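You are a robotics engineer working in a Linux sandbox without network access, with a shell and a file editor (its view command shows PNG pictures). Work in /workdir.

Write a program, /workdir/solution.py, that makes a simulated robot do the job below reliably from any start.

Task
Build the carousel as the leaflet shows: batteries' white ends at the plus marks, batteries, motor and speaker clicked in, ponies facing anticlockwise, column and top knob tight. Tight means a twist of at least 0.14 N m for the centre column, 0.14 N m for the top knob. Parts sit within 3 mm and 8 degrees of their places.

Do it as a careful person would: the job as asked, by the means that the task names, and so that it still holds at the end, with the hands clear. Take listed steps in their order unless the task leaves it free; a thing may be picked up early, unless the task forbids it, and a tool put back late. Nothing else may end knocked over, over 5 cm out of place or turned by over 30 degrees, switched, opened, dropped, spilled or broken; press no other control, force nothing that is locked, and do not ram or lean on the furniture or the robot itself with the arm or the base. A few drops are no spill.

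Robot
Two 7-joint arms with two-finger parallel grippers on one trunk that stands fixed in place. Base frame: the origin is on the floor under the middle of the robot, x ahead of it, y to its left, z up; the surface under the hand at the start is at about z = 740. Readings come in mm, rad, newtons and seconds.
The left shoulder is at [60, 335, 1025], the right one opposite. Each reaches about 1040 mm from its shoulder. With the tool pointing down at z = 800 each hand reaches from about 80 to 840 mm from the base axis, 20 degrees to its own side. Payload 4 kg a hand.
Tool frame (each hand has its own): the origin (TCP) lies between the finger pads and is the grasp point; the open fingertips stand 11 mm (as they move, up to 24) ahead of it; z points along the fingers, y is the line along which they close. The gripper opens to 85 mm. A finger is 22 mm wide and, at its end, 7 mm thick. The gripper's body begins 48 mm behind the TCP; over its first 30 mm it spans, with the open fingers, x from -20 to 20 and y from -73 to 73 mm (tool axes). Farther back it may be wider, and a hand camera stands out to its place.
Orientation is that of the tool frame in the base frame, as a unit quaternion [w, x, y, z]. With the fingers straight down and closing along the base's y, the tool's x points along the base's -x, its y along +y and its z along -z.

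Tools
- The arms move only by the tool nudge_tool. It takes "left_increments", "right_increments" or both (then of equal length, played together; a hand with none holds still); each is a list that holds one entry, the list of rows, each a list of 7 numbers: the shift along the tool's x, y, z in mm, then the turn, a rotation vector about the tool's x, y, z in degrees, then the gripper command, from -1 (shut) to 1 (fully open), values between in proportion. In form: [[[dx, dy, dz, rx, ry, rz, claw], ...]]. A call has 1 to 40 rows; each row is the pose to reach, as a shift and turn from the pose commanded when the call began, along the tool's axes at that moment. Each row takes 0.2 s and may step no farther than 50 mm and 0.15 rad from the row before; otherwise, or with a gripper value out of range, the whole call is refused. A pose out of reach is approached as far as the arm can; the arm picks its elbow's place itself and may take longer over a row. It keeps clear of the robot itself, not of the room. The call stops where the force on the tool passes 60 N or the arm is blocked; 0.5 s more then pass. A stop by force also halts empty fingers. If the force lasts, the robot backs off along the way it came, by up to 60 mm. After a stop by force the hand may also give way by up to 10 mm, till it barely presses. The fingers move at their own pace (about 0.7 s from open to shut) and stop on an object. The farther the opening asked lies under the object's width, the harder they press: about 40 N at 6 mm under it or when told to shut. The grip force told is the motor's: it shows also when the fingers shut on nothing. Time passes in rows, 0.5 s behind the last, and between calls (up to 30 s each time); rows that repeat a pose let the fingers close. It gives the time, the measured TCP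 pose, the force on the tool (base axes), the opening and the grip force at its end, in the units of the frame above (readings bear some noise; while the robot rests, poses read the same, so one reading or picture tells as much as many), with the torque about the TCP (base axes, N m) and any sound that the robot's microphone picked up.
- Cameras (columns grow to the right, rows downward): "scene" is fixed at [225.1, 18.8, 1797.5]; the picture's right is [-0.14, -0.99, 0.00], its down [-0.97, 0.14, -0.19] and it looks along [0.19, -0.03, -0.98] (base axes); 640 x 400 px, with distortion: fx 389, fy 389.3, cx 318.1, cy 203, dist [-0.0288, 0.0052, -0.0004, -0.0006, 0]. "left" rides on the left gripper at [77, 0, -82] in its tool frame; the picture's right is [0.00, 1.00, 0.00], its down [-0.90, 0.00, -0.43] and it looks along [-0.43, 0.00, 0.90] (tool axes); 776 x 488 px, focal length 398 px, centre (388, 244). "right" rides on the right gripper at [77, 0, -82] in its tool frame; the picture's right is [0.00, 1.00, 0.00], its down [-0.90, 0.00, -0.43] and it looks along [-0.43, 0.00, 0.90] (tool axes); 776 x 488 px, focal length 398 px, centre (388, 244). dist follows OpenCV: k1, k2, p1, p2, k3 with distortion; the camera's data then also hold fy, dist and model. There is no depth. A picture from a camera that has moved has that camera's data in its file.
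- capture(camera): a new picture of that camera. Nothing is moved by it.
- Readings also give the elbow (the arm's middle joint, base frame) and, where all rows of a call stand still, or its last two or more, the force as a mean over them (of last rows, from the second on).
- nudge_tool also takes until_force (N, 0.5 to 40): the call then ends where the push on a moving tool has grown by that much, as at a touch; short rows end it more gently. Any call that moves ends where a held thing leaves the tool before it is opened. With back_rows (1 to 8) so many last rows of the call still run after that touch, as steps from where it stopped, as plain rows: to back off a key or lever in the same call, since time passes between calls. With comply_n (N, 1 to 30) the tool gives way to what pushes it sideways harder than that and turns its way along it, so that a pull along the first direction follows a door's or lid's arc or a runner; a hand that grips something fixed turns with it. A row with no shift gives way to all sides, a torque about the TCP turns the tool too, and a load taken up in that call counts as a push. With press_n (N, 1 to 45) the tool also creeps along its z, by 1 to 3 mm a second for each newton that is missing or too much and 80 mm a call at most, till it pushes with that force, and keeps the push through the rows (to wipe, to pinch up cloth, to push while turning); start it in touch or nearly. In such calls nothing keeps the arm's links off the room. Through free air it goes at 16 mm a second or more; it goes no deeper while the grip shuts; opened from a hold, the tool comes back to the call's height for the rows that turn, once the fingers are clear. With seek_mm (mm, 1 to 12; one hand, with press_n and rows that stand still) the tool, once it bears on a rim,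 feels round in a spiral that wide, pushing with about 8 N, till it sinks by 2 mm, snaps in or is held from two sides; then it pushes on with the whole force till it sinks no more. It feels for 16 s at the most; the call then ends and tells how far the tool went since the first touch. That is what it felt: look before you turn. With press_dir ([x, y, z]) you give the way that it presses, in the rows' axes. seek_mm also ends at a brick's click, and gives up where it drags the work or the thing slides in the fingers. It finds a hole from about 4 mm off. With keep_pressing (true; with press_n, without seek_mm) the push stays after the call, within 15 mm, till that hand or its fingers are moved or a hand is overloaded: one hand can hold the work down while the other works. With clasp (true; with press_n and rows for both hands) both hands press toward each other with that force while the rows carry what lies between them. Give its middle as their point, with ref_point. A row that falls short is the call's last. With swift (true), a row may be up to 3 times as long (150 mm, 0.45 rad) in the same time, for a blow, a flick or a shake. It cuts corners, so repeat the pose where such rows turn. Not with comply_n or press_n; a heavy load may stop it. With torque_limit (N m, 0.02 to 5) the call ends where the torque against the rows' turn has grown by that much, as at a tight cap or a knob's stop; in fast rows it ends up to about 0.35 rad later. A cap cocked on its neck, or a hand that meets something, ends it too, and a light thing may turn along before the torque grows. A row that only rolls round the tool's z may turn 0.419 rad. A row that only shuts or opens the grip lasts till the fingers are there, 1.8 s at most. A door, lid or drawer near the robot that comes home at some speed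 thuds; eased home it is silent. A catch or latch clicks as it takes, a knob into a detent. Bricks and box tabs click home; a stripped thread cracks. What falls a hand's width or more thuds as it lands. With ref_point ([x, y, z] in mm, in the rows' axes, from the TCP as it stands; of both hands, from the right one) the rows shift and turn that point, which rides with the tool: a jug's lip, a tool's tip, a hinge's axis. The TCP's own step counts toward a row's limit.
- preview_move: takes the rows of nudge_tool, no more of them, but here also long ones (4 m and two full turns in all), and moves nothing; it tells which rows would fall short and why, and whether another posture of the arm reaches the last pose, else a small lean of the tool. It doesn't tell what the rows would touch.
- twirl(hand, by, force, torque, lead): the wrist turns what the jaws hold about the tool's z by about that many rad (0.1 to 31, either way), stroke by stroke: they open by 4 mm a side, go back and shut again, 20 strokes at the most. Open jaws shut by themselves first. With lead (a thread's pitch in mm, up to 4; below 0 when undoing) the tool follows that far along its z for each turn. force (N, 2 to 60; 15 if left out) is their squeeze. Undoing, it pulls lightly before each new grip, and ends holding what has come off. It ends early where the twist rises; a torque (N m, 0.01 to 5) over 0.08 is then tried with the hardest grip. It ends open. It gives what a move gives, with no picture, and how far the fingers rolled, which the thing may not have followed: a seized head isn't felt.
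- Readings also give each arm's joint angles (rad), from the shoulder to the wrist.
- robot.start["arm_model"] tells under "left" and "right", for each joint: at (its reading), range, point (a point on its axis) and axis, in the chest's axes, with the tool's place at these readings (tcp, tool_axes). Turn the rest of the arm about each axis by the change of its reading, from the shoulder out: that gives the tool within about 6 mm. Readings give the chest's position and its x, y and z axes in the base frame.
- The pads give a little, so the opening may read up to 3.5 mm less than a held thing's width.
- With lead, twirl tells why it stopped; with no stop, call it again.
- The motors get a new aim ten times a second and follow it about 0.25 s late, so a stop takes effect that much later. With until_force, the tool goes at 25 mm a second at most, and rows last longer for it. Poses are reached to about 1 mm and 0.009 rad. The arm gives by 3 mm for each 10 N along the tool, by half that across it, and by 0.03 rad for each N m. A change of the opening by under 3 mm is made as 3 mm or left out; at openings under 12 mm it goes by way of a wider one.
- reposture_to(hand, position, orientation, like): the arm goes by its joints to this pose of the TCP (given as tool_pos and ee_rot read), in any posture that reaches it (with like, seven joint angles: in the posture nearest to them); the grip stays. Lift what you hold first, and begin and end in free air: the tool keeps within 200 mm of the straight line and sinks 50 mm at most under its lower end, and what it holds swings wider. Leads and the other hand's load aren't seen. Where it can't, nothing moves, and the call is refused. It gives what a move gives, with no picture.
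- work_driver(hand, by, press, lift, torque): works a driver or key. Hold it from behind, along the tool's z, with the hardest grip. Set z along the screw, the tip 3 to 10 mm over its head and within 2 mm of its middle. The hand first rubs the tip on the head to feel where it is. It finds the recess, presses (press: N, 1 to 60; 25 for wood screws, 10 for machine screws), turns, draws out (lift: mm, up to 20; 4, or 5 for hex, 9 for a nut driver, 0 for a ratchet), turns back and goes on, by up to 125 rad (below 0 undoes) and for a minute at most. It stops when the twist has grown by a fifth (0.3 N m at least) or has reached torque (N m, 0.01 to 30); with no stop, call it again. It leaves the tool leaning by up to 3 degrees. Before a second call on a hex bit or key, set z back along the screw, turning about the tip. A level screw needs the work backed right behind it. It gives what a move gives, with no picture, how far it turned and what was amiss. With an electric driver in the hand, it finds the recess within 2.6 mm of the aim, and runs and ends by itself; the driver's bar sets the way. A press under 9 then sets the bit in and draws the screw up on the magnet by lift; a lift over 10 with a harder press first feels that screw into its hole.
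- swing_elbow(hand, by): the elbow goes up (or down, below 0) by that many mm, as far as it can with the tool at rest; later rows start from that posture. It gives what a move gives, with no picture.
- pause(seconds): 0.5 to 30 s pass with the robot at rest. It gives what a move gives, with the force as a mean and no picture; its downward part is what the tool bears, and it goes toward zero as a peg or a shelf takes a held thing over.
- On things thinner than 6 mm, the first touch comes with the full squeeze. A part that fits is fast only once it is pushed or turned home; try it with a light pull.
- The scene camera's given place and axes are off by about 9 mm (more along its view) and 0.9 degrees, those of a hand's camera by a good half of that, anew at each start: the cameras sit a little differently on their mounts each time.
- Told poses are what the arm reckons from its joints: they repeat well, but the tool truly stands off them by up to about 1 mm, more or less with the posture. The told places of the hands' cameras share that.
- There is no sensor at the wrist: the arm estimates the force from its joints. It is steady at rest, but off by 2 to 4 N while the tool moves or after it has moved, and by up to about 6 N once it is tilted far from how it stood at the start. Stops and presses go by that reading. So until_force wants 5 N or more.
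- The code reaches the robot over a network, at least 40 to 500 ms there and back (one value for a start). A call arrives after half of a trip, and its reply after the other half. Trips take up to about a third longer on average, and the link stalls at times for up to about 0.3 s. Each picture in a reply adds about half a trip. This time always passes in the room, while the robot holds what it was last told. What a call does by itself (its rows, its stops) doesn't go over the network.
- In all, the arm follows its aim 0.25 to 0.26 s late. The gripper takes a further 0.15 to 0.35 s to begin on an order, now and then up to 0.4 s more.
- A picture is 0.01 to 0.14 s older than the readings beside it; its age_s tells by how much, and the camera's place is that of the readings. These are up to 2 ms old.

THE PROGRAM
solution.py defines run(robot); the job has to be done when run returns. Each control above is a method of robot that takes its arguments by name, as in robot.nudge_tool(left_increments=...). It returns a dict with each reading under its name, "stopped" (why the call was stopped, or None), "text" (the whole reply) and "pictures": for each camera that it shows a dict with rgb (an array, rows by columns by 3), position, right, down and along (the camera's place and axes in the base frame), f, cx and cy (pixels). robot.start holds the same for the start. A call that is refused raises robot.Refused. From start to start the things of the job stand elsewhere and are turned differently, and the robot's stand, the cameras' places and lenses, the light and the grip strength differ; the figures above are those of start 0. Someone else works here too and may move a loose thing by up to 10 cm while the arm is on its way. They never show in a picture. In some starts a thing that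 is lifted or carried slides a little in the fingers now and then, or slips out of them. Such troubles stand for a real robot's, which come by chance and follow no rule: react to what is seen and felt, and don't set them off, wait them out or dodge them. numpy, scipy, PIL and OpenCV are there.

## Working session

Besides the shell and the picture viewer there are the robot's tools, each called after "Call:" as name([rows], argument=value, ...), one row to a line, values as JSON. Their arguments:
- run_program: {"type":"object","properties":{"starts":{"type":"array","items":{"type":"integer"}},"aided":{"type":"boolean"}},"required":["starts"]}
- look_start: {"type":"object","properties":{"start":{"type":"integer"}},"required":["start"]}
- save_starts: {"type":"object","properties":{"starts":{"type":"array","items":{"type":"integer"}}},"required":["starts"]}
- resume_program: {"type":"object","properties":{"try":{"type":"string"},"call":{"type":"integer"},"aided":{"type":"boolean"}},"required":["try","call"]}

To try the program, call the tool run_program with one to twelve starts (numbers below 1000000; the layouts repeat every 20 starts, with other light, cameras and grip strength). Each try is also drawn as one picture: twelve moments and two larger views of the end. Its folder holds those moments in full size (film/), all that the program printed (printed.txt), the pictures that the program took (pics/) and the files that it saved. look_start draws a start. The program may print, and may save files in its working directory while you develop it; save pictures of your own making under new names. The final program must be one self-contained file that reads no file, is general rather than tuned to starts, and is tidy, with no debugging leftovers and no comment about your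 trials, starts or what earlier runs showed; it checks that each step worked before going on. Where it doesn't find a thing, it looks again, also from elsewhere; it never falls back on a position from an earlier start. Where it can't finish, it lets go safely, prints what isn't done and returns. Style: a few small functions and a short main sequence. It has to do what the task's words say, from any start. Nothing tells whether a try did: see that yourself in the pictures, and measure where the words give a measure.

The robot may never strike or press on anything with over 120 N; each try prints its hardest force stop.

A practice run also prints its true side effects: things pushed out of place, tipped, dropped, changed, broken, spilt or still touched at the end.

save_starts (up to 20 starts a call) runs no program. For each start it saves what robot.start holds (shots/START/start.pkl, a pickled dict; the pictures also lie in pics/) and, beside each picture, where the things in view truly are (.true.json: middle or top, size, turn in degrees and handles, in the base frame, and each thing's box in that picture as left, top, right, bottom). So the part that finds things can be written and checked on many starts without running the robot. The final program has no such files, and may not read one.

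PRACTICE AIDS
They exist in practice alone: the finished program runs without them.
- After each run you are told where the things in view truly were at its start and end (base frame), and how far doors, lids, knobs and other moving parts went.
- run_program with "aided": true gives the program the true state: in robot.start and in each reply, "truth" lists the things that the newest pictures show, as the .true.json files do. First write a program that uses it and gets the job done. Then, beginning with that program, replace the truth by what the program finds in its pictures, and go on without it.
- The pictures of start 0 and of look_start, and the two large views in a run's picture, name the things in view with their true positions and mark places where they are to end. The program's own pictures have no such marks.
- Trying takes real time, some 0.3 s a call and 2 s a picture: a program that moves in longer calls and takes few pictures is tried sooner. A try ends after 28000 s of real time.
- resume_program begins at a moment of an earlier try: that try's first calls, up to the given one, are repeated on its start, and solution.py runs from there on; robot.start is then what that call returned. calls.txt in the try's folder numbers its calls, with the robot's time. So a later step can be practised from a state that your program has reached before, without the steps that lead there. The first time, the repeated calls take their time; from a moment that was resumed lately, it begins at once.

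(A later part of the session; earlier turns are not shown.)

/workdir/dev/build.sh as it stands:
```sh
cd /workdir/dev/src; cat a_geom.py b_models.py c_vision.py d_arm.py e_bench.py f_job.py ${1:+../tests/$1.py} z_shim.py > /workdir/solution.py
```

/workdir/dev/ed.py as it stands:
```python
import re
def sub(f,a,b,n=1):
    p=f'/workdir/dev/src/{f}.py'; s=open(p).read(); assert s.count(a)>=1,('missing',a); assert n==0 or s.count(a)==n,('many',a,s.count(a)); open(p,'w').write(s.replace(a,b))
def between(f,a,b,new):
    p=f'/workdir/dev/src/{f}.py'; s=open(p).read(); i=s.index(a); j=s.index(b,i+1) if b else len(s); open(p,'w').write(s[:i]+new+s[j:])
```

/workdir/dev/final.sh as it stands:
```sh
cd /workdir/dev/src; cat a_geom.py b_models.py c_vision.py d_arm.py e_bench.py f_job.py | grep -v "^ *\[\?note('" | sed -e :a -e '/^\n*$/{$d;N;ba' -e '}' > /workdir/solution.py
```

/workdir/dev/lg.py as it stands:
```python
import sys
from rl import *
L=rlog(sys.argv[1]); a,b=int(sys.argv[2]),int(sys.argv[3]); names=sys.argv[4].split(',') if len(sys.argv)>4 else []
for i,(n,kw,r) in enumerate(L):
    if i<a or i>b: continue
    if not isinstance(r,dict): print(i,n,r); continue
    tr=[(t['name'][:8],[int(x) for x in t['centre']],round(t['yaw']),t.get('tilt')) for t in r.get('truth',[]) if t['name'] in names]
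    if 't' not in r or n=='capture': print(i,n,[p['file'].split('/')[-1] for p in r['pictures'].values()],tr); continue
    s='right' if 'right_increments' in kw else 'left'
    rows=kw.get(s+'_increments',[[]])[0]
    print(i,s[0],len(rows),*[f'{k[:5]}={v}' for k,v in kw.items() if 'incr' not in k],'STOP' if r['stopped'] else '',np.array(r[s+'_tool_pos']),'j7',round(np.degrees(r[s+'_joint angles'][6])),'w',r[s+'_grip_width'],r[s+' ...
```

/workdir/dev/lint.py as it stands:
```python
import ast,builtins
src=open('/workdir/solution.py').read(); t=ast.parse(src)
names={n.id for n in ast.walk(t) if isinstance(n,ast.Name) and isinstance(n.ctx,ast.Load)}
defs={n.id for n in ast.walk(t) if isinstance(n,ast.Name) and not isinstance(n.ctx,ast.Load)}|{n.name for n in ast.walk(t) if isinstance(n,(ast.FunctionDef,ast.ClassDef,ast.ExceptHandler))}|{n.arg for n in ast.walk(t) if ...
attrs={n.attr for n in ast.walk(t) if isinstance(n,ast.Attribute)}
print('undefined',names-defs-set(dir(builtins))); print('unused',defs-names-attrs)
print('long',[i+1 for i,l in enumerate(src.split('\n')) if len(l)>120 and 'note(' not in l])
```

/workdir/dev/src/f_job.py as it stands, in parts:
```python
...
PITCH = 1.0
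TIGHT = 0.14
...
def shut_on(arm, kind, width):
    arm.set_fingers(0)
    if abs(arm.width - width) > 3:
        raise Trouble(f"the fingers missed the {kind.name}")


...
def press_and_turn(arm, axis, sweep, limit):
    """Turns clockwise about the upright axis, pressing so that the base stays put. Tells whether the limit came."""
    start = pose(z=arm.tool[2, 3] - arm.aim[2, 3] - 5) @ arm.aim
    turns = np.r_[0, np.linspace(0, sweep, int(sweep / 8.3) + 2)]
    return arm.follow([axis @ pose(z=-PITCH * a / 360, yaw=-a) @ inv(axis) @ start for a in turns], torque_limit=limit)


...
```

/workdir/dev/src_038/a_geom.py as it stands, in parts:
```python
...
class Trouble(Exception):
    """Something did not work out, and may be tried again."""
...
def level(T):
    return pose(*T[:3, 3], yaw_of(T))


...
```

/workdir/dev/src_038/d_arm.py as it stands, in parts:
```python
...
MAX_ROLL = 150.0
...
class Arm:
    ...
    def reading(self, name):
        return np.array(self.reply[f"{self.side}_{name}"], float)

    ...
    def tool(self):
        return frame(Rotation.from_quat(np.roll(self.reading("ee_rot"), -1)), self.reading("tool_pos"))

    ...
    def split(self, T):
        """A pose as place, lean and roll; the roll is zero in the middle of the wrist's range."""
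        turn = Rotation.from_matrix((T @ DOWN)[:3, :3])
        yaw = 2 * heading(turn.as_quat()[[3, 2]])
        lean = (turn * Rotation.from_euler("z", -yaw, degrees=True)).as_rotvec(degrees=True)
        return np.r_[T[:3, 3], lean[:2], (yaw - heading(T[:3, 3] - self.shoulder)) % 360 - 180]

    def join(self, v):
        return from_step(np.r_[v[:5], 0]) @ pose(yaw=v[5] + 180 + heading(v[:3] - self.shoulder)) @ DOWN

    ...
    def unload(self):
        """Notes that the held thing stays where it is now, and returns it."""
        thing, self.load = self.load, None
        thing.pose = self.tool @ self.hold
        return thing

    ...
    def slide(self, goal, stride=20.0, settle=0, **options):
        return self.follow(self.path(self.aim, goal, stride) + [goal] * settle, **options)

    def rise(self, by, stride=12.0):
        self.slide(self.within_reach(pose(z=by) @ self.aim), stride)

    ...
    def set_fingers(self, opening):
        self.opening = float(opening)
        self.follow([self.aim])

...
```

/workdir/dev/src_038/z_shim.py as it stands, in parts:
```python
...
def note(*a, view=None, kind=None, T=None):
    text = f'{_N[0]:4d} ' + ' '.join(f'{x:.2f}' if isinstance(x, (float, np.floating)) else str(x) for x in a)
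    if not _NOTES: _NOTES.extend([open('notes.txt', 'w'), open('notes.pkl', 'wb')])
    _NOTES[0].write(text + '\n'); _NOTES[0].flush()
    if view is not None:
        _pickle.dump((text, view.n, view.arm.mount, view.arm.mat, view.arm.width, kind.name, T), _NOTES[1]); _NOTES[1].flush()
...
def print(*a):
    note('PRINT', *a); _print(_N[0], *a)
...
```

```bash
cd /workdir/dev && cat > /tmp/e5.py <<'EOF'
from ed import *
between('f_job','def screw_down','def fasten','''def proven_twist(twists):
    """The mean twist of the last strokes, if it shows that the part is tight. Fewer readings need a wider margin."""
    for number, margin in ((2, 1.5), (4, 1.15), (7, 1.0)):
        if (mean := sum(twists[-number:]) / number) > margin * TIGHT:
            return mean
    return 0.0


def screw_down(arm):
    """Turns the part stroke by stroke till it is tight. The twist is the torque that goes when the fingers open."""
    kind, axis, height, twists = arm.unload().kind, level(arm.aim @ arm.hold), arm.tool[2, 3], [0.0]
    for _ in range(40):
        roll, stiff = arm.split(arm.aim)[5], twists[-1] > 0.5 * TIGHT
        if stiff or press_and_turn(arm, axis, max(1, roll + MAX_ROLL - 20), 0.22):
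            press_and_turn(arm, axis, 45 if stiff and twists[-1] < 1.5 * TIGHT else 15, 0.7)
        loaded, rolled = arm.reading("moment")[2], arm.split(arm.aim)[5]
        arm.set_fingers(kind.width + 8)
        twists.append(loaded - arm.reading("moment")[2])
        note('stroke', roll, arm.split(arm.tool)[[2, 5]], height, 'twist', twists[-1])
        if twist := proven_twist(twists):
            print(f"The {kind.name} is tight, at a twist of {twist:.2f} N m.")
            arm.rise(kind.height - kind.tips[2] + 13)
            return
        height -= PITCH * (roll - rolled) / 360 * (not stiff)
        arm.slide(arm.join(np.r_[axis[:2, 3], height, 0, 0, rolled if rolled > -60 else MAX_ROLL - 5]))
        shut_on(arm, kind, kind.width)
    raise Trouble(f"the {kind.name} did not get tight")


''')
EOF
PYTHONPATH=. python /tmp/e5.py && sh final.sh && python lint.py && sh build.sh
```

```text
undefined set()
unused {'run', '__init__', '_'}
long []
```

Call:
run_program(starts=[201,203,105,207,208,209], aided=true)

```text
start 201: the program ran to its end; ended at 1125 s after 518 calls; force stops 0; side effects: none; picture: runs/048_start201/film.png
truly, at the start (base frame, mm): carousel base middle [625.0, 18.0, 768.0], turned -85.0 degrees; crown gear middle [476.0, 26.0, 748.0], turned -24.0 degrees; turntable middle [667.0, 214.0, 748.0], turned 76.0 degrees; pony middle [403.0, 296.0, 787.0], turned -54.0 degrees; pony middle [441.0, 243.0, 787.0], turned -54.0 degrees; pony middle [480.0, 189.0, 787.0], turned -54.0 degrees; pony middle [443.0, 325.0, 787.0], turned -54.0 degrees; pony middle [482.0, 272.0, 787.0], turned -54.0 degrees; pony middle [521.0, 218.0, 787.0], turned -54.0 degrees; striped canopy middle [650.0, -198.0, 760.0], turned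 -99.0 degrees; collar middle [490.0, -68.0, 744.0], turned 60.0 degrees; battery middle [480.0, -345.0, 747.0], turned 27.0 degrees; battery middle [504.0, -263.0, 747.0], turned -17.0 degrees; carousel motor middle [482.0, 94.0, 747.0], turned -47.0 degrees; speaker middle [429.0, 93.0, 746.0], turned 80.0 degrees; centre column middle [668.0, -349.0, 801.0], turned -56.0 degrees
truly, at the end (base frame, mm): carousel base middle [624.0, 17.0, 768.0], turned -86.0 degrees; turntable middle [624.0, 17.0, 778.0], turned 34.0 degrees; pony middle [581.0, -16.0, 816.0], turned -56.0 degrees; pony middle [628.0, -37.0, 816.0], turned 4.0 degrees; striped canopy middle [624.0, 16.0, 872.0], turned -91.0 degrees; collar middle [624.0, 16.0, 896.0], turned 73.0 degrees; centre column middle [624.0, 17.0, 847.0], turned -43.0 degrees; top knob middle [624.0, 17.0, 915.0], turned 78.0 degrees; green plug middle [577.0, 580.0, 747.0], turned -90.0 degrees; bridge plate middle [547.0, -645.0, 746.0], turned -93.0 degrees; winch case middle [647.0, -640.0, 763.0], turned -88.0 degrees; pony stand middle [461.0, 257.0, 747.0], turned -54.0 degrees
50 Trouble: the battery slipped out of the fingers.
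248 The centre column is tight, at a twist of 0.24 N m.
513 The top knob is tight, at a twist of 0.16 N m.
517 The carousel is built.

start 203: the program ran to its end; ended at 2030 s after 805 calls; force stops 0; side effects: ca collar on the floor; picture: runs/048_start203/film.png
truly, at the start (base frame, mm): carousel base middle [488.0, 45.0, 768.0], turned -86.0 degrees; crown gear middle [657.0, -129.0, 748.0], turned 3.0 degrees; turntable middle [533.0, 260.0, 748.0], turned -135.0 degrees; pony middle [312.0, 308.0, 787.0], turned -90.0 degrees; pony middle [312.0, 242.0, 787.0], turned -90.0 degrees; pony middle [312.0, 176.0, 787.0], turned -90.0 degrees; pony middle [362.0, 308.0, 787.0], turned -90.0 degrees; pony middle [362.0, 242.0, 787.0], turned -90.0 degrees; pony middle [362.0, 176.0, 787.0], turned -90.0 degrees; striped canopy middle [505.0, -136.0, 760.0], turned -178.0 degrees; collar middle [622.0, -265.0, 744.0], turned -153.0 degrees; battery middle [297.0, -232.0, 747.0], turned -57.0 degrees; battery middle [651.0, 54.0, 747.0], turned -112.0 degrees; carousel motor middle [334.0, -31.0, 747.0], turned 97.0 degrees; speaker middle [323.0, 34.0, 746.0], turned -152.0 degrees; centre column middle [494.0, -248.0, 801.0], turned -55.0 degrees
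truly, at the end (base frame, mm): carousel base middle [489.0, 43.0, 768.0], turned -85.0 degrees; turntable middle [489.0, 43.0, 778.0], turned 155.0 degrees; pony middle [445.0, 12.0, 816.0], turned -55.0 degrees; striped canopy middle [490.0, 43.0, 872.0], turned -145.0 degrees; top knob middle [538.0, -283.0, 755.0], turned 172.0 degrees; bridge plate middle [447.0, -595.0, 746.0], turned -93.0 degrees; green plug middle [477.0, 630.0, 747.0], turned -90.0 degrees; winch case middle [547.0, -590.0, 763.0], turned -88.0 degrees; pony stand middle [337.0, 242.0, 747.0], turned -90.0 degrees
210 The centre column is tight, at a twist of 0.17 N m.
224 Trouble: the pony slipped out of the fingers.
420 Trouble: the pony slipped out of the fingers.
483 Trouble: the collar slipped out of the fingers.
504 Trouble: the collar is not where it was.
573 Trouble: the collar is not where it was.
582 Trouble: the collar is not where it was.
650 Trouble: the collar is not where it was.
659 Trouble: the collar is not where it was.
728 Trouble: the collar is not where it was.
737 Trouble: the collar is not where it was.
804 Trouble: the collar is not where it was.
804 Giving up, as 9 tries did not work. Not done: collar, top knob.

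start 105: the program ran to its end; ended at 1213 s after 449 calls; force stops 0; side effects: none; picture: runs/048_start105/film.png
truly, at the start (base frame, mm): carousel base middle [595.0, 105.0, 768.0], turned 92.0 degrees; crown gear middle [305.0, 264.0, 748.0], turned -75.0 degrees; turntable middle [593.0, 405.0, 748.0], turned 60.0 degrees; pony middle [362.0, 472.0, 787.0], turned -79.0 degrees; pony middle [374.0, 408.0, 787.0], turned -79.0 degrees; pony middle [387.0, 343.0, 787.0], turned -79.0 degrees; pony middle [411.0, 482.0, 787.0], turned -79.0 degrees; pony middle [423.0, 417.0, 787.0], turned -79.0 degrees; pony middle [436.0, 352.0, 787.0], turned -79.0 degrees; striped canopy middle [613.0, -88.0, 760.0], turned -5.0 degrees; collar middle [457.0, 31.0, 744.0], turned -109.0 degrees; battery middle [457.0, -127.0, 747.0], turned -93.0 degrees; battery middle [328.0, -250.0, 747.0], turned -31.0 degrees; carousel motor middle [277.0, 138.0, 747.0], turned 9.0 degrees; speaker middle [451.0, 182.0, 746.0], turned 137.0 degrees; centre column middle [502.0, -210.0, 801.0], turned -109.0 degrees
truly, at the end (base frame, mm): carousel base middle [597.0, 104.0, 768.0], turned 84.0 degrees; turntable middle [597.0, 104.0, 778.0], turned 24.0 degrees; pony middle [554.0, 136.0, 816.0], turned -125.0 degrees; pony middle [548.0, 82.0, 816.0], turned -65.0 degrees; striped canopy middle [597.0, 104.0, 872.0], turned 25.0 degrees; collar middle [597.0, 104.0, 896.0], turned -99.0 degrees; top knob middle [597.0, 104.0, 915.0], turned 72.0 degrees; bridge plate middle [447.0, -495.0, 746.0], turned -93.0 degrees; pony stand middle [398.0, 413.0, 747.0], turned -79.0 degrees; winch case middle [547.0, -490.0, 763.0], turned -88.0 degrees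; green plug middle [477.0, 730.0, 747.0], turned -90.0 degrees
109 Trouble: the motor slipped out of the fingers.
226 The centre column is tight, at a twist of 0.30 N m.
444 The top knob is tight, at a twist of 0.25 N m.
448 The carousel is built.

start 207: the program ran to its end; ended at 1491 s after 562 calls; force stops 0; side effects: none; picture: runs/048_start207/film.png
truly, at the start (base frame, mm): carousel base middle [552.0, 90.0, 768.0], turned -90.0 degrees; crown gear middle [404.0, -225.0, 748.0], turned 62.0 degrees; turntable middle [663.0, 325.0, 748.0], turned -110.0 degrees; pony middle [408.0, 395.0, 787.0], turned -96.0 degrees; pony middle [401.0, 330.0, 787.0], turned -96.0 degrees; pony middle [393.0, 264.0, 787.0], turned -96.0 degrees; pony middle [457.0, 390.0, 787.0], turned -96.0 degrees; pony middle [450.0, 324.0, 787.0], turned -96.0 degrees; pony middle [443.0, 259.0, 787.0], turned -96.0 degrees; striped canopy middle [594.0, -84.0, 760.0], turned -91.0 degrees; collar middle [354.0, -120.0, 744.0], turned 147.0 degrees; battery middle [659.0, 36.0, 747.0], turned 179.0 degrees; battery middle [350.0, 167.0, 747.0], turned 103.0 degrees; carousel motor middle [399.0, 41.0, 747.0], turned 98.0 degrees; speaker middle [362.0, 117.0, 746.0], turned -51.0 degrees; centre column middle [535.0, -265.0, 801.0], turned -63.0 degrees
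truly, at the end (base frame, mm): carousel base middle [549.0, 92.0, 768.0], turned -98.0 degrees; turntable middle [549.0, 92.0, 778.0], turned -158.0 degrees; striped canopy middle [549.0, 93.0, 872.0], turned -102.0 degrees; collar middle [549.0, 92.0, 896.0], turned 151.0 degrees; centre column middle [549.0, 92.0, 847.0], turned -63.0 degrees; top knob middle [549.0, 92.0, 915.0], turned -25.0 degrees; bridge plate middle [497.0, -545.0, 746.0], turned -93.0 degrees; green plug middle [527.0, 680.0, 747.0], turned -90.0 degrees; winch case middle [597.0, -540.0, 763.0], turned -88.0 degrees; pony stand middle [425.0, 327.0, 747.0], turned -96.0 degrees
194 The centre column is tight, at a twist of 0.26 N m.
225 Trouble: the pony slipped out of the fingers.
310 Trouble: the pony slipped out of the fingers.
557 The top knob is tight, at a twist of 0.17 N m.
561 The carousel is built.

start 208: the program ran to its end; ended at 1092 s after 484 calls; force stops 0; side effects: none; picture: runs/048_start208/film.png
truly, at the start (base frame, mm): carousel base middle [640.0, 11.0, 768.0], turned 8.0 degrees; crown gear middle [491.0, -449.0, 748.0], turned -144.0 degrees; turntable middle [593.0, 210.0, 748.0], turned 86.0 degrees; pony middle [401.0, 261.0, 787.0], turned -91.0 degrees; pony middle [400.0, 195.0, 787.0], turned -91.0 degrees; pony middle [398.0, 129.0, 787.0], turned -91.0 degrees; pony middle [451.0, 260.0, 787.0], turned -91.0 degrees; pony middle [450.0, 194.0, 787.0], turned -91.0 degrees; pony middle [448.0, 128.0, 787.0], turned -91.0 degrees; striped canopy middle [616.0, -225.0, 760.0], turned -81.0 degrees; collar middle [498.0, -282.0, 744.0], turned 75.0 degrees; battery middle [391.0, -362.0, 747.0], turned -156.0 degrees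; battery middle [366.0, -273.0, 747.0], turned 134.0 degrees; carousel motor middle [410.0, -95.0, 747.0], turned 51.0 degrees; speaker middle [407.0, -18.0, 746.0], turned 51.0 degrees; centre column middle [608.0, -408.0, 801.0], turned -94.0 degrees
truly, at the end (base frame, mm): carousel base middle [609.0, 27.0, 768.0], turned 8.0 degrees; turntable middle [609.0, 27.0, 778.0], turned 68.0 degrees; pony middle [629.0, 76.0, 816.0], turned 159.0 degrees; pony middle [555.0, 19.0, 816.0], turned -81.0 degrees; pony middle [575.0, 69.0, 816.0], turned -142.0 degrees; pony middle [588.0, -24.0, 816.0], turned -22.0 degrees; striped canopy middle [608.0, 26.0, 872.0], turned -53.0 degrees; collar middle [609.0, 26.0, 896.0], turned 53.0 degrees; centre column middle [609.0, 27.0, 847.0], turned -62.0 degrees; top knob middle [609.0, 27.0, 915.0], turned 88.0 degrees; green plug middle [527.0, 530.0, 747.0], turned -90.0 degrees; bridge plate middle [497.0, -695.0, 746.0], turned -93.0 degrees; winch case middle [597.0, -690.0, 763.0], turned -88.0 degrees
148 Trouble: the motor slipped out of the fingers.
285 The centre column is tight, at a twist of 0.28 N m.
479 The top knob is tight, at a twist of 0.23 N m.
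483 The carousel is built.

start 209: the program ran to its end; ended at 1082 s after 450 calls; force stops 0; side effects: none; picture: runs/048_start209/film.png
truly, at the start (base frame, mm): carousel base middle [645.0, 156.0, 768.0], turned -84.0 degrees; crown gear middle [411.0, -83.0, 748.0], turned -130.0 degrees; turntable middle [680.0, 361.0, 748.0], turned 12.0 degrees; pony middle [411.0, 415.0, 787.0], turned -96.0 degrees; pony middle [405.0, 350.0, 787.0], turned -96.0 degrees; pony middle [398.0, 284.0, 787.0], turned -96.0 degrees; pony middle [461.0, 410.0, 787.0], turned -96.0 degrees; pony middle [454.0, 345.0, 787.0], turned -96.0 degrees; pony middle [448.0, 279.0, 787.0], turned -96.0 degrees; striped canopy middle [656.0, -67.0, 760.0], turned 79.0 degrees; collar middle [525.0, 86.0, 744.0], turned -58.0 degrees; battery middle [506.0, 146.0, 747.0], turned 149.0 degrees; battery middle [490.0, -199.0, 747.0], turned -25.0 degrees; carousel motor middle [399.0, 81.0, 747.0], turned 23.0 degrees; speaker middle [425.0, 193.0, 746.0], turned 82.0 degrees; centre column middle [590.0, -223.0, 801.0], turned -62.0 degrees
truly, at the end (base frame, mm): carousel base middle [648.0, 157.0, 768.0], turned -86.0 degrees; turntable middle [648.0, 157.0, 778.0], turned -26.0 degrees; pony middle [605.0, 124.0, 816.0], turned -56.0 degrees; striped canopy middle [648.0, 157.0, 872.0], turned 91.0 degrees; collar middle [648.0, 157.0, 896.0], turned 28.0 degrees; top knob middle [648.0, 157.0, 915.0], turned 73.0 degrees; bridge plate middle [547.0, -495.0, 746.0], turned -93.0 degrees; pony stand middle [429.0, 347.0, 747.0], turned -95.0 degrees; green plug middle [577.0, 730.0, 747.0], turned -90.0 degrees; winch case middle [647.0, -490.0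, 763.0], turned -88.0 degrees
229 The centre column is tight, at a twist of 0.26 N m.
445 The top knob is tight, at a twist of 0.17 N m.
449 The carousel is built.
```

```bash
cd /workdir/dev && ls; ls /workdir | head -100; wc -l src/*
```

```text
build.sh
colstat.py
data.py
drops.py
ed.py
final.sh
g1.pkl
geo.py
geo2.py
lg.py
lib0.py
lint.py
mfit.py
mkr.py
mkx.py
mont.py
nt
pfit.py
refit.py
replay.py
rl.py
rw.py
sift_cal.py
slides.py
slips.py
src
src_015
src_020
src_025
src_027
src_030
src_031
src_032
src_038
t_bat.py
t_cal.py
t_core.py
t_det.py
t_fake.py
t_fall.py
t_hold.py
t_leaf.py
t_mom.py
t_pre.py
t_round.py
t_shots.py
t_way.py
tc.py
tests
tv.py
vn.py
dev
pics
runs
shots
solution.py
start0
   90 src/a_geom.py
  359 src/b_models.py
  266 src/c_vision.py
  139 src/d_arm.py
  359 src/e_bench.py
  489 src/f_job.py
   43 src/z_shim.py
 1745 total
```

```bash
cd /workdir/dev && ./nt 048_start203 465 500; python lg.py 048_start203 470 490 collar
```

```text
 465 gripped canopy 24.10 22.7
 470 insert canopy (0, 0) [ 0.4 0.44 -0.65] False z 111.34
 475 plan collar right 0.40 True 20 [ 621. -264. 766. 0. 0. -7.] [489. 42. 918. -0. 0. -7.]
 481 gripped collar 20.10 22.6
 483 > heard: thud
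 483 > stopped in row 30 (right hand): the held thing left the tool
 483 PRINT Trouble: the collar slipped out of the fingers.
 484 > heard: thud, thud
 494 round collar 0.15 0.38 [480.23 -86.38 743.26] 32.38
 496 plan collar left 0.44 True 20 [489. 41. 953. 0. -0. -6.] [490. 42. 918. 0. 0. -5.]

470 r 18 until=10 STOP [490.2  42.7 906.5] j7 -11 w 24.1 22.4 F [2.4, 1.9, 2.1] M 0.1 ('collar', [622, -265, 744], -153, 0)
471 r 1  [490.2  42.8 906.5] j7 -11 w 27.9 0.2 F [2.6, 2.2, 1.3] M 0.1 ('collar', [622, -265, 744], -153, 0)
472 r 2  [489.8  42.4 924.8] j7 -10 w 27.9 0.0 F [3.4, 0.7, 1.9] M -0.11 ('collar', [622, -265, 744], -153, 0)
473 r 1  [489.7  42.2 947.2] j7 -10 w 27.9 0.0 F [1.7, 2.3, 1.5] M 0.08 ('collar', [622, -265, 744], -153, 0)
474 r 5  [489.5  42.  987.7] j7 -10 w 80.2 0.1 F [2.1, 0.8, 1.2] M -0.04 ('collar', [622, -265, 744], -153, 0)
475 capture ['525_right.png'] [('collar', [622, -265, 744], -153, 0)]
476 r 16  [ 622.  -263.5  824.6] j7 -6 w 80.2 0.0 F [2.6, 0.2, 2.0] M 0.07 ('collar', [622, -265, 744], -153, 0)
477 capture ['527_right.png'] [('collar', [622, -265, 744], -153, 0)]
478 r 1  [ 622.1 -263.5  825.1] j7 -6 w 34.0 0.0 F [2.7, 0.2, 2.0] M 0.08 ('collar', [622, -265, 744], -153, 0)
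479 r 5  [ 621.7 -265.2  780.5] j7 -6 w 34.0 0.0 F [2.5, 1.8, 1.0] M 0.15 ('collar', [622, -265, 744], -153, 0)
480 r 4 until=10  [ 620.9 -265.6  766.4] j7 -6 w 34.0 0.1 F [3.1, 1.4, 2.7] M 0.12 ('collar', [622, -265, 744], -153, 0)
481 r 1  [ 620.9 -265.6  766.6] j7 -7 w 20.1 22.6 F [3.5, 1.4, 2.8] M 0.11 ('collar', [622, -265, 744], -153, 0)
482 r 3  [ 621.  -265.3  788.3] j7 -7 w 20.1 23.5 F [3.1, 1.6, 1.8] M 0.0 ('collar', [622, -265, 766], -153, 0)
483 r 30 STOP [489.   40.9 953. ] j7 -10 w 0.0 18.6 F [2.0, 0.5, 0.2] M 0.14 ('collar', [316, 68, 781], -156, 63)
484 r 1  [489.2  40.8 953.1] j7 -10 w 12.9 0.0 F [2.0, 0.4, 0.0] M 0.14 ('collar', [302, -183, 11], -105, 79)
485 r 1  [489.2  40.5 974.6] j7 -10 w 12.9 0.2 F [2.9, 1.0, -0.4] M 0.26 ('collar', [350, -280, 10], 118, 90)
486 r 20  [ 368.6 -559.4 1030.5] j7 6 w 12.9 0.1 F [2.1, 0.7, 1.5] M 0.01 ('collar', [407, -386, 10], 118, 90)
487 l 34  [478.7  39.  913. ] j7 128 w 79.9 0.0 F [-0.2, -1.2, -0.1] M 0.06 ('collar', [407, -386, 10], 118, 90)
488 capture ['539_left.png'] [('collar', [407, -386, 10], 118, 90)]
489 l 15  [491.2  31.4 913.7] j7 50 w 79.9 0.0 F [-0.7, -0.3, -0.5] M -0.01 ('collar', [407, -386, 10], 118, 90)
490 capture ['541_left.png'] [('collar', [407, -386, 10], 118, 90)]
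```

```bash
cd /workdir/dev && cat src/d_arm.py src/e_bench.py
```

```text
# ---------------------------------------------------------------- the arms

TIP = 24.2
WRIST = 310.0
REACH = 722.0
MAX_ROLL = 150.0
MAX_ACROSS = 340.0
EASY_POSTURE = np.radians([-22, 11, 17, 96, -3, 72, 4])


@cache
def hand_points(opening):
    """Points on the fingers, the gripper's body, its camera and the wrist, in the tool's frame."""
    body = [patch((-55, -38, 38, 64, 82, 100), (-21, 0, 21), [-83]), ring(40, -85, 12), ring(55, -170, 12)]
    return np.vstack(finger_solids(opening) + [np.vstack(body)[:, :3]])


class Arm:
    """One arm. Its aim is the pose last commanded, from which the rows of a move count."""

    def __init__(self, robot, side):
        self.robot, self.side = robot, side
        self.sign = 1 if side == "left" else -1
        self.shoulder = np.add(robot.start["chest position"], robot.start["arm_model"][side]["point"][1])
        self.brackets, self.mount, self.mat = [], np.eye(4), None
        self.load, self.hold, self.span = None, None, 0.0
        self.reply, self.clicked = robot.start, False
        self.aim, self.opening = self.tool, 85.0

    def reading(self, name):
        return np.array(self.reply[f"{self.side}_{name}"], float)

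    @property
    def tool(self):
        return frame(Rotation.from_quat(np.roll(self.reading("ee_rot"), -1)), self.reading("tool_pos"))

    @property
    def width(self):
        return float(self.reading("grip_width"))

    @property
    def winding(self):
        """How far the shoulder, upper arm or forearm is turned from the easy posture."""
        return np.degrees(abs(self.reading("joint angles") - EASY_POSTURE)[:5:2].max())

    def stretch(self, T):
        return norm(apply(T, (0, 0, -WRIST)) - self.shoulder)

    def within_reach(self, T, pivot=0.0):
        """The pose, leaned about a point on the tool's axis as far as is needed to reach it."""
        axis = unit(np.cross(T[:3, 3] - self.shoulder, (0, 0, 1))) @ T[:3, :3]
        for _ in range(80):
            if self.stretch(T) > REACH + 2:
                T = T @ from_step(np.r_[0, 0, pivot, axis / 2]) @ pose(z=-pivot)
        return T

    def split(self, T):
        """A pose as place, lean and roll; the roll is zero in the middle of the wrist's range."""
        turn = Rotation.from_matrix((T @ DOWN)[:3, :3])
        yaw = 2 * heading(turn.as_quat()[[3, 2]])
        lean = (turn * Rotation.from_euler("z", -yaw, degrees=True)).as_rotvec(degrees=True)
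        return np.r_[T[:3, 3], lean[:2], (yaw - heading(T[:3, 3] - self.shoulder)) % 360 - 180]

    def join(self, v):
        return from_step(np.r_[v[:5], 0]) @ pose(yaw=v[5] + 180 + heading(v[:3] - self.shoulder)) @ DOWN

    def path(self, start, goal, stride=40.0):
        """Poses from start to goal, a row apart, that keep the wrist within its range."""
        a, b = self.split(start), self.split(goal)
        wrist = -self.sign * np.degrees(self.reading("joint angles")[6])
        for end in (a, b):
            if abs(end[5]) > MAX_ROLL + 10:
                end[5] += 360 * round((wrist - end[5]) / 360)
        count = int(max(norm((b - a)[:3]) / stride, norm((b - a)[3:]) / 8)) + 1
        while True:
            poses = [self.join(v) for v in np.linspace(a, b, count + 1)]
            poses = [start] + [self.within_reach(T) for T in poses[1:-1]] + [goal]
            if all(norm(to_step(inv(p) @ q)[3:]) < 8.4 for p, q in pairwise(poses)):
                return poses[1:]
            if count > 300:
                raise Trouble("a pose is out of reach")
            count += 1 + count // 8

    def unload(self):
        """Notes that the held thing stays where it is now, and returns it."""
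        thing, self.load = self.load, None
        thing.pose = self.tool @ self.hold
        return thing

    def follow(self, poses, **options):
        """Plays the poses as rows. Tells whether a wanted force or torque stop came."""
        for k in range(0, len(poses), 40):
            part = poses[k:k + 40]
            rows = [[*to_step(inv(self.aim) @ T).tolist(), self.opening / 42.5 - 1] for T in part]
            try:
                self.reply = self.robot.nudge_tool(**{f"{self.side}_increments": [rows]}, **options)
            except self.robot.Refused as refusal:
                raise Trouble(f"a move was refused: {refusal}") from refusal
            self.clicked |= "snap" in self.reply["text"]
            stop = self.reply["stopped"]
            if any(T is not self.aim for T in part):
                self.aim = part[-1] if options and not stop else self.tool
            if self.load and self.width < 0.4 * self.span:
                raise Trouble(f"the {self.unload().kind.name} slipped out of the fingers")
            if stop and not options:
                raise Trouble(f"the arm was stopped: {stop}")
            if stop:
                return True
            if not options and norm(to_step(inv(part[-1]) @ self.tool)) > 10:
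                raise Trouble("the arm fell short of its goal")
        return False

    def slide(self, goal, stride=20.0, settle=0, **options):
        return self.follow(self.path(self.aim, goal, stride) + [goal] * settle, **options)

    def rise(self, by, stride=12.0):
        self.slide(self.within_reach(pose(z=by) @ self.aim), stride)

    def sink(self, goal, force, stride=3.0):
        """Goes down toward the goal till the push has grown by the force, and eases off."""
        if not self.slide(goal, stride, until_force=force):
            self.slide(self.tool)

    def set_fingers(self, opening):
        self.opening = float(opening)
        self.follow([self.aim])

    def unwind(self):
        """Takes the easiest posture that leaves the tool as it stands."""
        with suppress(self.robot.Refused):
            self.reply = self.robot.reposture_to(hand=self.side, position=self.reading("tool_pos").tolist(),
                                                 orientation=self.reading("ee_rot").tolist(),
                                                 like=EASY_POSTURE.tolist())
            self.aim = self.tool

    def look(self):
        return View(self, self.robot.capture(camera=self.side)["pictures"][self.side])


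# ---------------------------------------------------------------- the bench

MAP_CORNER, MAP_CELL, MAP_SHAPE = np.array([0.0, -1000.0]), 2.0, (1000, 700)
SURVEY = [(400, 400, 0), (560, 420, 25), (640, 170, 25), (480, 140, 20), (400, 130, 0)]
WIDER_SURVEY = [(380, 560, 0), (520, 600, 20), (720, 400, 25), (560, 280, 10), (560, 0, 10), (330, 270, 0)]


@dataclass(eq=False)
class Thing:
    """A thing on the table, how often it has been missed and pushed, and the grips that have failed on it."""
    kind: Kind
    pose: np.ndarray
    built: bool = False
    handled: bool = False
    misses: int = 0
    pushes: int = 0
    failed: list = field(default_factory=list)

    @property
    def fallen(self):
        return bool(self.kind.core) and tilt_of(self.pose) > 25

    @property
    def upper_side(self):
        """The heading, in its own frame, of the side that is on top when it has fallen. The motor only rolls."""
        return heading(self.pose[2, :2] * (self.kind is not MOTOR, 1))

    @property
    def on_nose(self):
        """A pony that has not fallen on its side. Stood up from there, it would topple again."""
        return self.kind is PONY and self.fallen and abs(self.pose[2, 0]) > abs(self.pose[2, 1])

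    @property
    def corners(self):
        return apply(self.pose, np.vstack(self.kind.solids))


class Bench:
    """The two arms and what is known to be on the table."""

    def __init__(self, robot):
        self.arms = [Arm(robot, "left"), Arm(robot, "right")]
        self.things, self.views, self.home = [], {}, None

    def loose(self, kind):
        return [thing for thing in self.things if thing.kind is kind and not thing.built]

    def built(self, kind):
        for thing in self.things:
            if thing.kind is kind and thing.built:
                return thing
        raise Trouble(f"the {kind.name} was not found")

    def lacking(self, kind):
        return kind.count > sum(thing.kind is kind and (thing.built or not thing.misses) for thing in self.things)

    def rivals(self, thing):
        return [other for other in self.things
                if other.kind is thing.kind and other is not thing and (other.built or not other.misses)]

    def free_seats(self, thing):
        seats = [self.built(step.anchor).pose @ step.seat for step in STEPS if step.kind is thing.kind]
        return [seat for seat in seats if all(apart(seat, rival.pose) > 12 for rival in self.rivals(thing))]

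    def above(self, thing):
        """The parts that are built on top of this one."""
        return [other for other in self.things if thing.built and other.built and other.pose[2, 3] > thing.pose[2, 3]]

    def update(self, thing, T):
        """Notes a measured pose and tells how far it is from the one before. What is already built moves as one."""
        before, T = thing.pose, nearest_turn(thing.kind, T, thing.pose)
        for other in self.things:
            if other is thing or (other.built and thing.built):
                other.pose, other.misses = T @ inv(before) @ other.pose, 0
        return norm(to_step(inv(before) @ T))

    def build(self, thing, T):
        """Notes a part as built. With the last of a kind, what was mistaken for that kind is forgotten."""
        thing.pose, thing.built = T, True
        if sum(other.kind is thing.kind and other.built for other in self.things) == thing.kind.count:
            self.things = [other for other in self.things if other not in self.loose(thing.kind)]

    def relief(self, margin, without=None):
        """A function that tells how high points are above the things below them, each grown by the margin."""
        heights = np.full(MAP_SHAPE, TABLE, np.float32)
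        solids = [apply(thing.pose, s) for thing in self.things if thing is not without for s in thing.kind.solids]
        for solid in sorted(solids, key=lambda s: s[:, 2].max()):
            grown = (solid[:, None, :2] + ring(margin, 0, 8)[:, :2]).reshape(-1, 2)
            hull = cv2.convexHull(((grown - MAP_CORNER) / MAP_CELL).round().astype(np.int32))
            cv2.fillConvexPoly(heights, hull, float(solid[:, 2].max()))

        def gaps(points):
            cells = np.clip(((points[:, :2] - MAP_CORNER) / MAP_CELL).round(), 0, np.flip(MAP_SHAPE) - 1).astype(int)
            return points[:, 2] - heights[cells[:, 1], cells[:, 0]]

        return gaps

    def on_leaflet(self, T, half_width=215):
        """Tells whether a pose lies on or behind the leaflet, whose pictures look like parts."""
        places = [(inv(leaflet.pose) @ T)[:2, 3] for leaflet in self.loose(LEAFLET)]
        return any(x > -3 and abs(y) < half_width for x, y in places)

    def ground(self, T):
        """The height of the table, or of the plate that lies on it, at this place."""
        for plate in self.loose(CELL_REST) + self.loose(PONY_STAND):
            corner = plate.kind.solids[0].max(axis=0)
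            if (abs((inv(plate.pose) @ T)[:2, 3]) < corner[:2]).all():
                return TABLE + corner[2]
        return TABLE


def nearest_turn(kind, T, like):
    """Of the poses that look the same as T, the one that is turned most like another."""
    turn = yaw_of(inv(T) @ like)
    return T @ pose(yaw=kind.period * round(turn / kind.period) if kind.period else turn)


# ---------------------------------------------------------------- getting about

def detour(bench, arm, goal, stride):
    """A way to the goal that is bent to lead the held part over the bare table rather than over other things."""
    def cost(places):
        if places[:, 0].min() < min(350, *straight[:, 0] - 1) or (places[:, 1] * arm.sign).min() < -MAX_ACROSS:
            return np.inf
        beyond = np.maximum(0, norm(places - arm.shoulder[:2], axis=1) - REACH + 30)
        heights = -gaps(np.insert(places, 2, TABLE, axis=1))
        return norm(np.gradient(places, axis=0), axis=1) @ (12 + beyond + heights + 40 * (heights > 0))

    gaps, t = bench.relief(arm.load.kind.radius + 14, arm.load), np.linspace(0, 1, 40)[:, None]
    straight = np.linspace(arm.aim[:2, 3], goal[:2, 3], len(t))
    pulls = np.vstack([ring(r, 0, n) for r, n in ((0, 1), (90, 8), (190, 10), (310, 12))])[:, :2]
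    places = min((straight + 3 * t * (1 - t) * (u + t * (v - u)) for u, v in product(pulls, pulls)), key=cost)
    gone = np.cumsum(np.r_[0, norm(np.diff(places, axis=0), axis=1)])
    way = [arm.aim] + arm.path(arm.aim, goal, stride * (apart(arm.aim, goal) + 1) / (gone[-1] + 1))
    xs, ys = (np.interp(np.linspace(0, gone[-1], len(way)), gone, along) for along in places.T)
    return [arm.join(np.r_[x, y, arm.split(T)[2:]]) for x, y, T in zip(xs, ys, way)]


def lifted(bench, arm, way, opening):
    """The way, raised over everything on the table. A part is lifted late and lowered early, so that it stays low."""
    points = np.vstack([hand_points(arm.width), hand_points(opening)])
    if arm.load:
        points = np.vstack([points, apply(arm.hold, np.vstack(arm.load.kind.solids))])
    gaps = bench.relief(14, arm.load)
    needs = [max(T[2, 3] + 15 - gaps(apply(T, points)).min() for T in [a] + arm.path(a, b, 10))
             for a, b in pairwise(way)]
    needs = np.maximum(needs, min(way[0][2, 3], way[-1][2, 3]))
    for k, T in enumerate(way):
        height = min(max(needs[:k + 1]), max(needs[max(0, k - 1):])) if arm.load else max(*needs, T[2, 3])
        yield arm.within_reach(pose(z=height - T[2, 3]) @ T)


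def cross(bench, arm, goal, opening=None):
    """Takes the hand up, across and down to the goal."""
    stride = 20 if arm.load else 40
    way = detour(bench, arm, goal, stride - 2) if arm.load else [arm.aim] + arm.path(arm.aim, goal, stride - 2)
    way = list(lifted(bench, arm, way, opening or arm.width))
    if way[0][2, 3] > arm.aim[2, 3] + 0.5:
        arm.slide(way[0], 0.75 * stride)
    arm.opening = opening or arm.opening
    across = [T for a, b in pairwise([arm.aim] + way[1:]) for T in arm.path(a, b, stride)]
    arm.follow(across + [way[-1]] + arm.path(way[-1], goal, 0.75 * stride) + [goal])


def park(bench, arm):
    rest = arm.join(np.array([370, 560 * arm.sign, TABLE + 290, 0, 0, 0]))
    if norm(arm.aim - rest) > 20:
        cross(bench, arm, rest)
    if arm.winding > 30:
        arm.unwind()


def travel(bench, arm, goal, opening=None):
    """Takes the hand to the goal, with the other arm out of the way. A wound-up arm is unwound first."""
    for other in bench.arms:
        if other is not arm or arm.winding > 110:
            park(bench, other)
    cross(bench, arm, goal, opening)


def view_from(bench, arm, tool, pivot=0.0):
    """A picture from this pose of the tool, which is raised over what is there and leaned into reach."""
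    tool = pose(z=max(0, 20 - bench.relief(10)(apply(tool, hand_points(80))).min())) @ tool
    travel(bench, arm, arm.within_reach(tool, pivot), 80)
    return arm.look()


def views_around(bench, arm, place, heights, offset):
    """Pictures of a place from four sides."""
    return [view_from(bench, arm, arm.join(np.r_[place[:2, 3], TABLE + height, 0, 0, roll]) @ pose(offset), height)
            for roll, height in zip((-135, -45, 45, 135), heights * 2)]


# ---------------------------------------------------------------- finding things

def search(bench, kind, z, least):
    """Hits for a kind in the survey's pictures, each with a score from all pictures that show its place."""
    views = bench.views.values()
    for view in views:
        for score, T in detect(view, kind, view.camera[:2, 3], 420, z):
            if score > 0.9 * least:
                others = [likeness(v, kind, T) for v in views if v.clear[v.cells(v.project(T[:3, 3]))]]
                yield (0.6 * score + 0.4 * np.mean(others + [score])) * on_table(view, kind, T), T


def take_stock(bench, kinds, least):
    """Looks in the survey's pictures for the things of these kinds whose places are not known."""
    def worth(kind, score, T):
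        near = {thing.kind for thing in bench.things if apart(T, thing.pose) < max(kind.radius, thing.kind.radius)}
        score -= max([0] + [apart(T, thing.pose) - 450 for thing in bench.things if thing.kind is BASE]) / 600
        if kind in near or bench.on_leaflet(T):
            return 0
        return score / 2 if kind in PARTS and (near & set(PARTS) or bench.on_leaflet(T, np.inf)) else score

    for kind in filter(bench.lacking, kinds):
        hits = list(search(bench, kind, TABLE + 5 * (kind is PONY), least))
        while hits and bench.lacking(kind):
            score, T = hits.pop(np.argmax([worth(kind, *hit) for hit in hits]))
            if worth(kind, score, T) > least:
                note('found', kind.name, worth(kind, score, T), T[:2, 3])
                bench.things.append(Thing(kind, T, built=kind is BASE))


def survey(bench, kinds):
    """Looks the table over for these kinds. If one is lacking, it looks from more places and takes fainter hits."""
    for stations in (SURVEY, WIDER_SURVEY):
        for arm in [arm for arm in bench.arms if (arm, stations[-1]) not in bench.views]:
            for x, y, lean in stations:
                tool = arm.join(np.array([x, y * arm.sign, TABLE + 285, 0, 0, 0])) @ pose(pitch=lean)
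                bench.views[arm, (x, y, lean)] = view_from(bench, arm, tool)
            arm.mat = mat_colour([bench.views[arm, station] for station in SURVEY])
        take_stock(bench, kinds, 0.5)
        note('missing', [k.name for k in kinds if bench.lacking(k)])
        if not any(map(bench.lacking, kinds)):
            return
    take_stock(bench, [kind for kind in kinds if kind in PARTS], 0.22)


def calibrate(bench, arm):
    """Works out how the hand's camera truly sits, from pictures of one large part from four sides."""
    large = [bench.built(BASE), *bench.loose(TURNTABLE), *bench.loose(CANOPY)]
    target = min(large, key=lambda thing: (thing.misses, norm(thing.pose[:3, 3] - arm.shoulder)))
    target.misses += 1
    views = views_around(bench, arm, target.pose, (160, 190), -20)
    hits = [detect(view, target.kind, target.pose[:2, 3], 60) for view in views]
    if not all(hits):
        raise Trouble(f"the {target.kind.name} is not where it was")
    seen = [hit[0][1] for hit in hits]
    start = pose(*np.mean(seen, axis=0)[:3, 3], yaw_of(seen[-1]))
    shift = np.mean([(start - T)[:3, 3] @ view.told[:3, :3] for T, view in zip(seen, views)], axis=0)
    before = arm.mount

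    def model(numbers):
        arm.mount = pose(*shift) @ before @ from_step(numbers[:6])
        target.pose = start @ pose(*numbers[6:8], yaw=numbers[8])
        return [(view, moved(target.kind.edges, target.pose)) for view in views]

    _, share = solve(model, (5, 5, 5, 1, 1, 1, 20, 20, 20), 24)
    note('calib', arm.side, target.kind.name, to_step(arm.mount), share)
    if share < 0.75:
        arm.mount = before
        raise Trouble("the camera could not be calibrated")
    target.misses = 0


def guesses(bench, view, thing):
    """Rough poses for a thing, from its known place outward."""
    if thing.built:
        yield thing.pose
    z = thing.pose[2, 3] if thing.built else bench.ground(thing.pose)
    for span in (12, 130):
        for score, T in detect(view, thing.kind, thing.pose[:2, 3], span, z):
            taken = any(apart(T, rival.pose) < 12 for rival in bench.rivals(thing))
            if score > 0.25 and not taken and not bench.on_leaflet(T):
                yield T


def sight(bench, view, thing):
    """Measures an upright thing in a close picture. Tells how far it is from where it was thought to be."""
    kind, view = thing.kind, view.behind(bench.above(thing) + [other for other in bench.rivals(thing) if other.built])
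    for guess in guesses(bench, view, thing):
        starts = guess @ LOOKALIKES[GEAR] if kind is GEAR else [guess]
        T, share = max((refine([view], kind, start) for start in starts), key=lambda fit: fit[1])
        note('sight', kind.name, likeness(view, kind, T), share, to_step(inv(thing.pose) @ nearest_turn(kind, T, thing.pose)), view=view, kind=kind, T=T)
        if share > 0.45 and (kind.radius > 40 or share + likeness(view, kind, T) > 0.9):
            return bench.update(thing, T)
    return np.inf


def sight_all_round(bench, views, thing):
    """Measures a loose part, however it lies, in pictures from four sides. Tells how far it has moved."""
    def worth(fit):
        T, share = fit
        colour = max(rate(views, spots, T[None])[1][0] for spots in (kind.spots, kind.core or kind.spots))
        in_sight = spot_match(views, "mat", kind.edges, T[None])[1][0]
        return 0 if bench.on_leaflet(T @ pose(z=kind.height / 2)) else share * min(1, 2.5 * in_sight) + colour / 2

    kind, rivals = thing.kind, bench.rivals(thing)
    views = [view.behind(rivals) for view in views]
    rough = [thing.pose] + bench.free_seats(thing)
    rough.extend(T for view in views for T in islice(guesses(bench, view, thing), 1))
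    for topples in {False, bool(kind.core)}:
        rough.extend(detect_fallen(views, kind, topples, thing.pose[:2, 3], 150, [rival.pose for rival in rivals]))
    for _ in range(2):
        starts = varied(np.array(rough), LOOKALIKES.get(kind, [np.eye(4)]))
        fit = max((refine(views, kind, T, (5, 5, 3, 4, 4, 10), reach) for T in starts for reach in (8, 14)), key=worth)
        rough = [fit[0]]
    T = dot_side(views, fit[0]) if kind is MOTOR else fit[0]
    [note('round', kind.name, fit[1], worth(fit), T[:3, 3], tilt_of(T), view=v, kind=kind, T=T) for v in views]
    return bench.update(thing, T if tilt_of(T) > 3 else level(T)) if worth(fit) > 0.6 else np.inf


SIDESTEPS = [(0, 0, 0), (45, 25, -10), (-35, -30, -25), (0, 0, -10)]


def view_of(bench, arm, thing, tool, sidestep):
    """A picture of a thing from above, with the hand turned as in this pose."""
    height = max(85, 1.8 * thing.kind.radius, thing.kind.height + 55)
    over = pose(*apply(thing.pose, (0, 0, height)) - tool[:3, 3]) @ tool
    return view_from(bench, arm, over @ pose(*sidestep), height / 2)


def look_all_round(bench, arm, thing):
    middle, heights = thing.pose @ pose(z=thing.kind.height / 2), (150, 210 if thing.misses else 150)
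    return sight_all_round(bench, views_around(bench, arm, middle, heights, 10), thing)


def inspect(bench, arm, thing, tool):
    """Measures where a thing is, if need be from several places. Tells whether that is about where it was."""
    as_it_was = thing.built or not thing.handled and not thing.misses and tilt_of(thing.pose) < 3
    change = np.inf
    for sidestep in SIDESTEPS * int(as_it_was):
        if change == np.inf:
            change = sight(bench, view_of(bench, arm, thing, tool, sidestep), thing)
    if change == np.inf and not thing.built:
        change = look_all_round(bench, arm, thing)
    if change == np.inf:
        thing.misses += 1
        raise Trouble(f"the {thing.kind.name} is not where it was")
    return change < 15


def find_again(bench, kind, anchor):
    """Looks for parts of this kind that were let go of, and over the whole table if they or the anchor are lost."""
    for thing in bench.loose(kind):
        if thing.handled and thing.misses < 2:
            arm = min(bench.arms, key=lambda arm: norm(thing.pose[:3, 3] - arm.shoulder))
            if look_all_round(bench, arm, thing) == np.inf:
                thing.misses += 1
            if apart(thing.pose, anchor.pose) < 150:
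                sight(bench, view_of(bench, arm, anchor, arm.aim, SIDESTEPS[0]).behind([thing]), anchor)
    if anchor.misses or all(thing.misses > 1 for thing in bench.loose(kind)):
        bench.views.clear()
        survey(bench, [kind])
    if anchor.misses:
        hits = search(bench, anchor.kind, anchor.pose[2, 3], 0.4)
        bench.update(anchor, max(hits, key=lambda hit: hit[0], default=(0, anchor.pose))[1])
```

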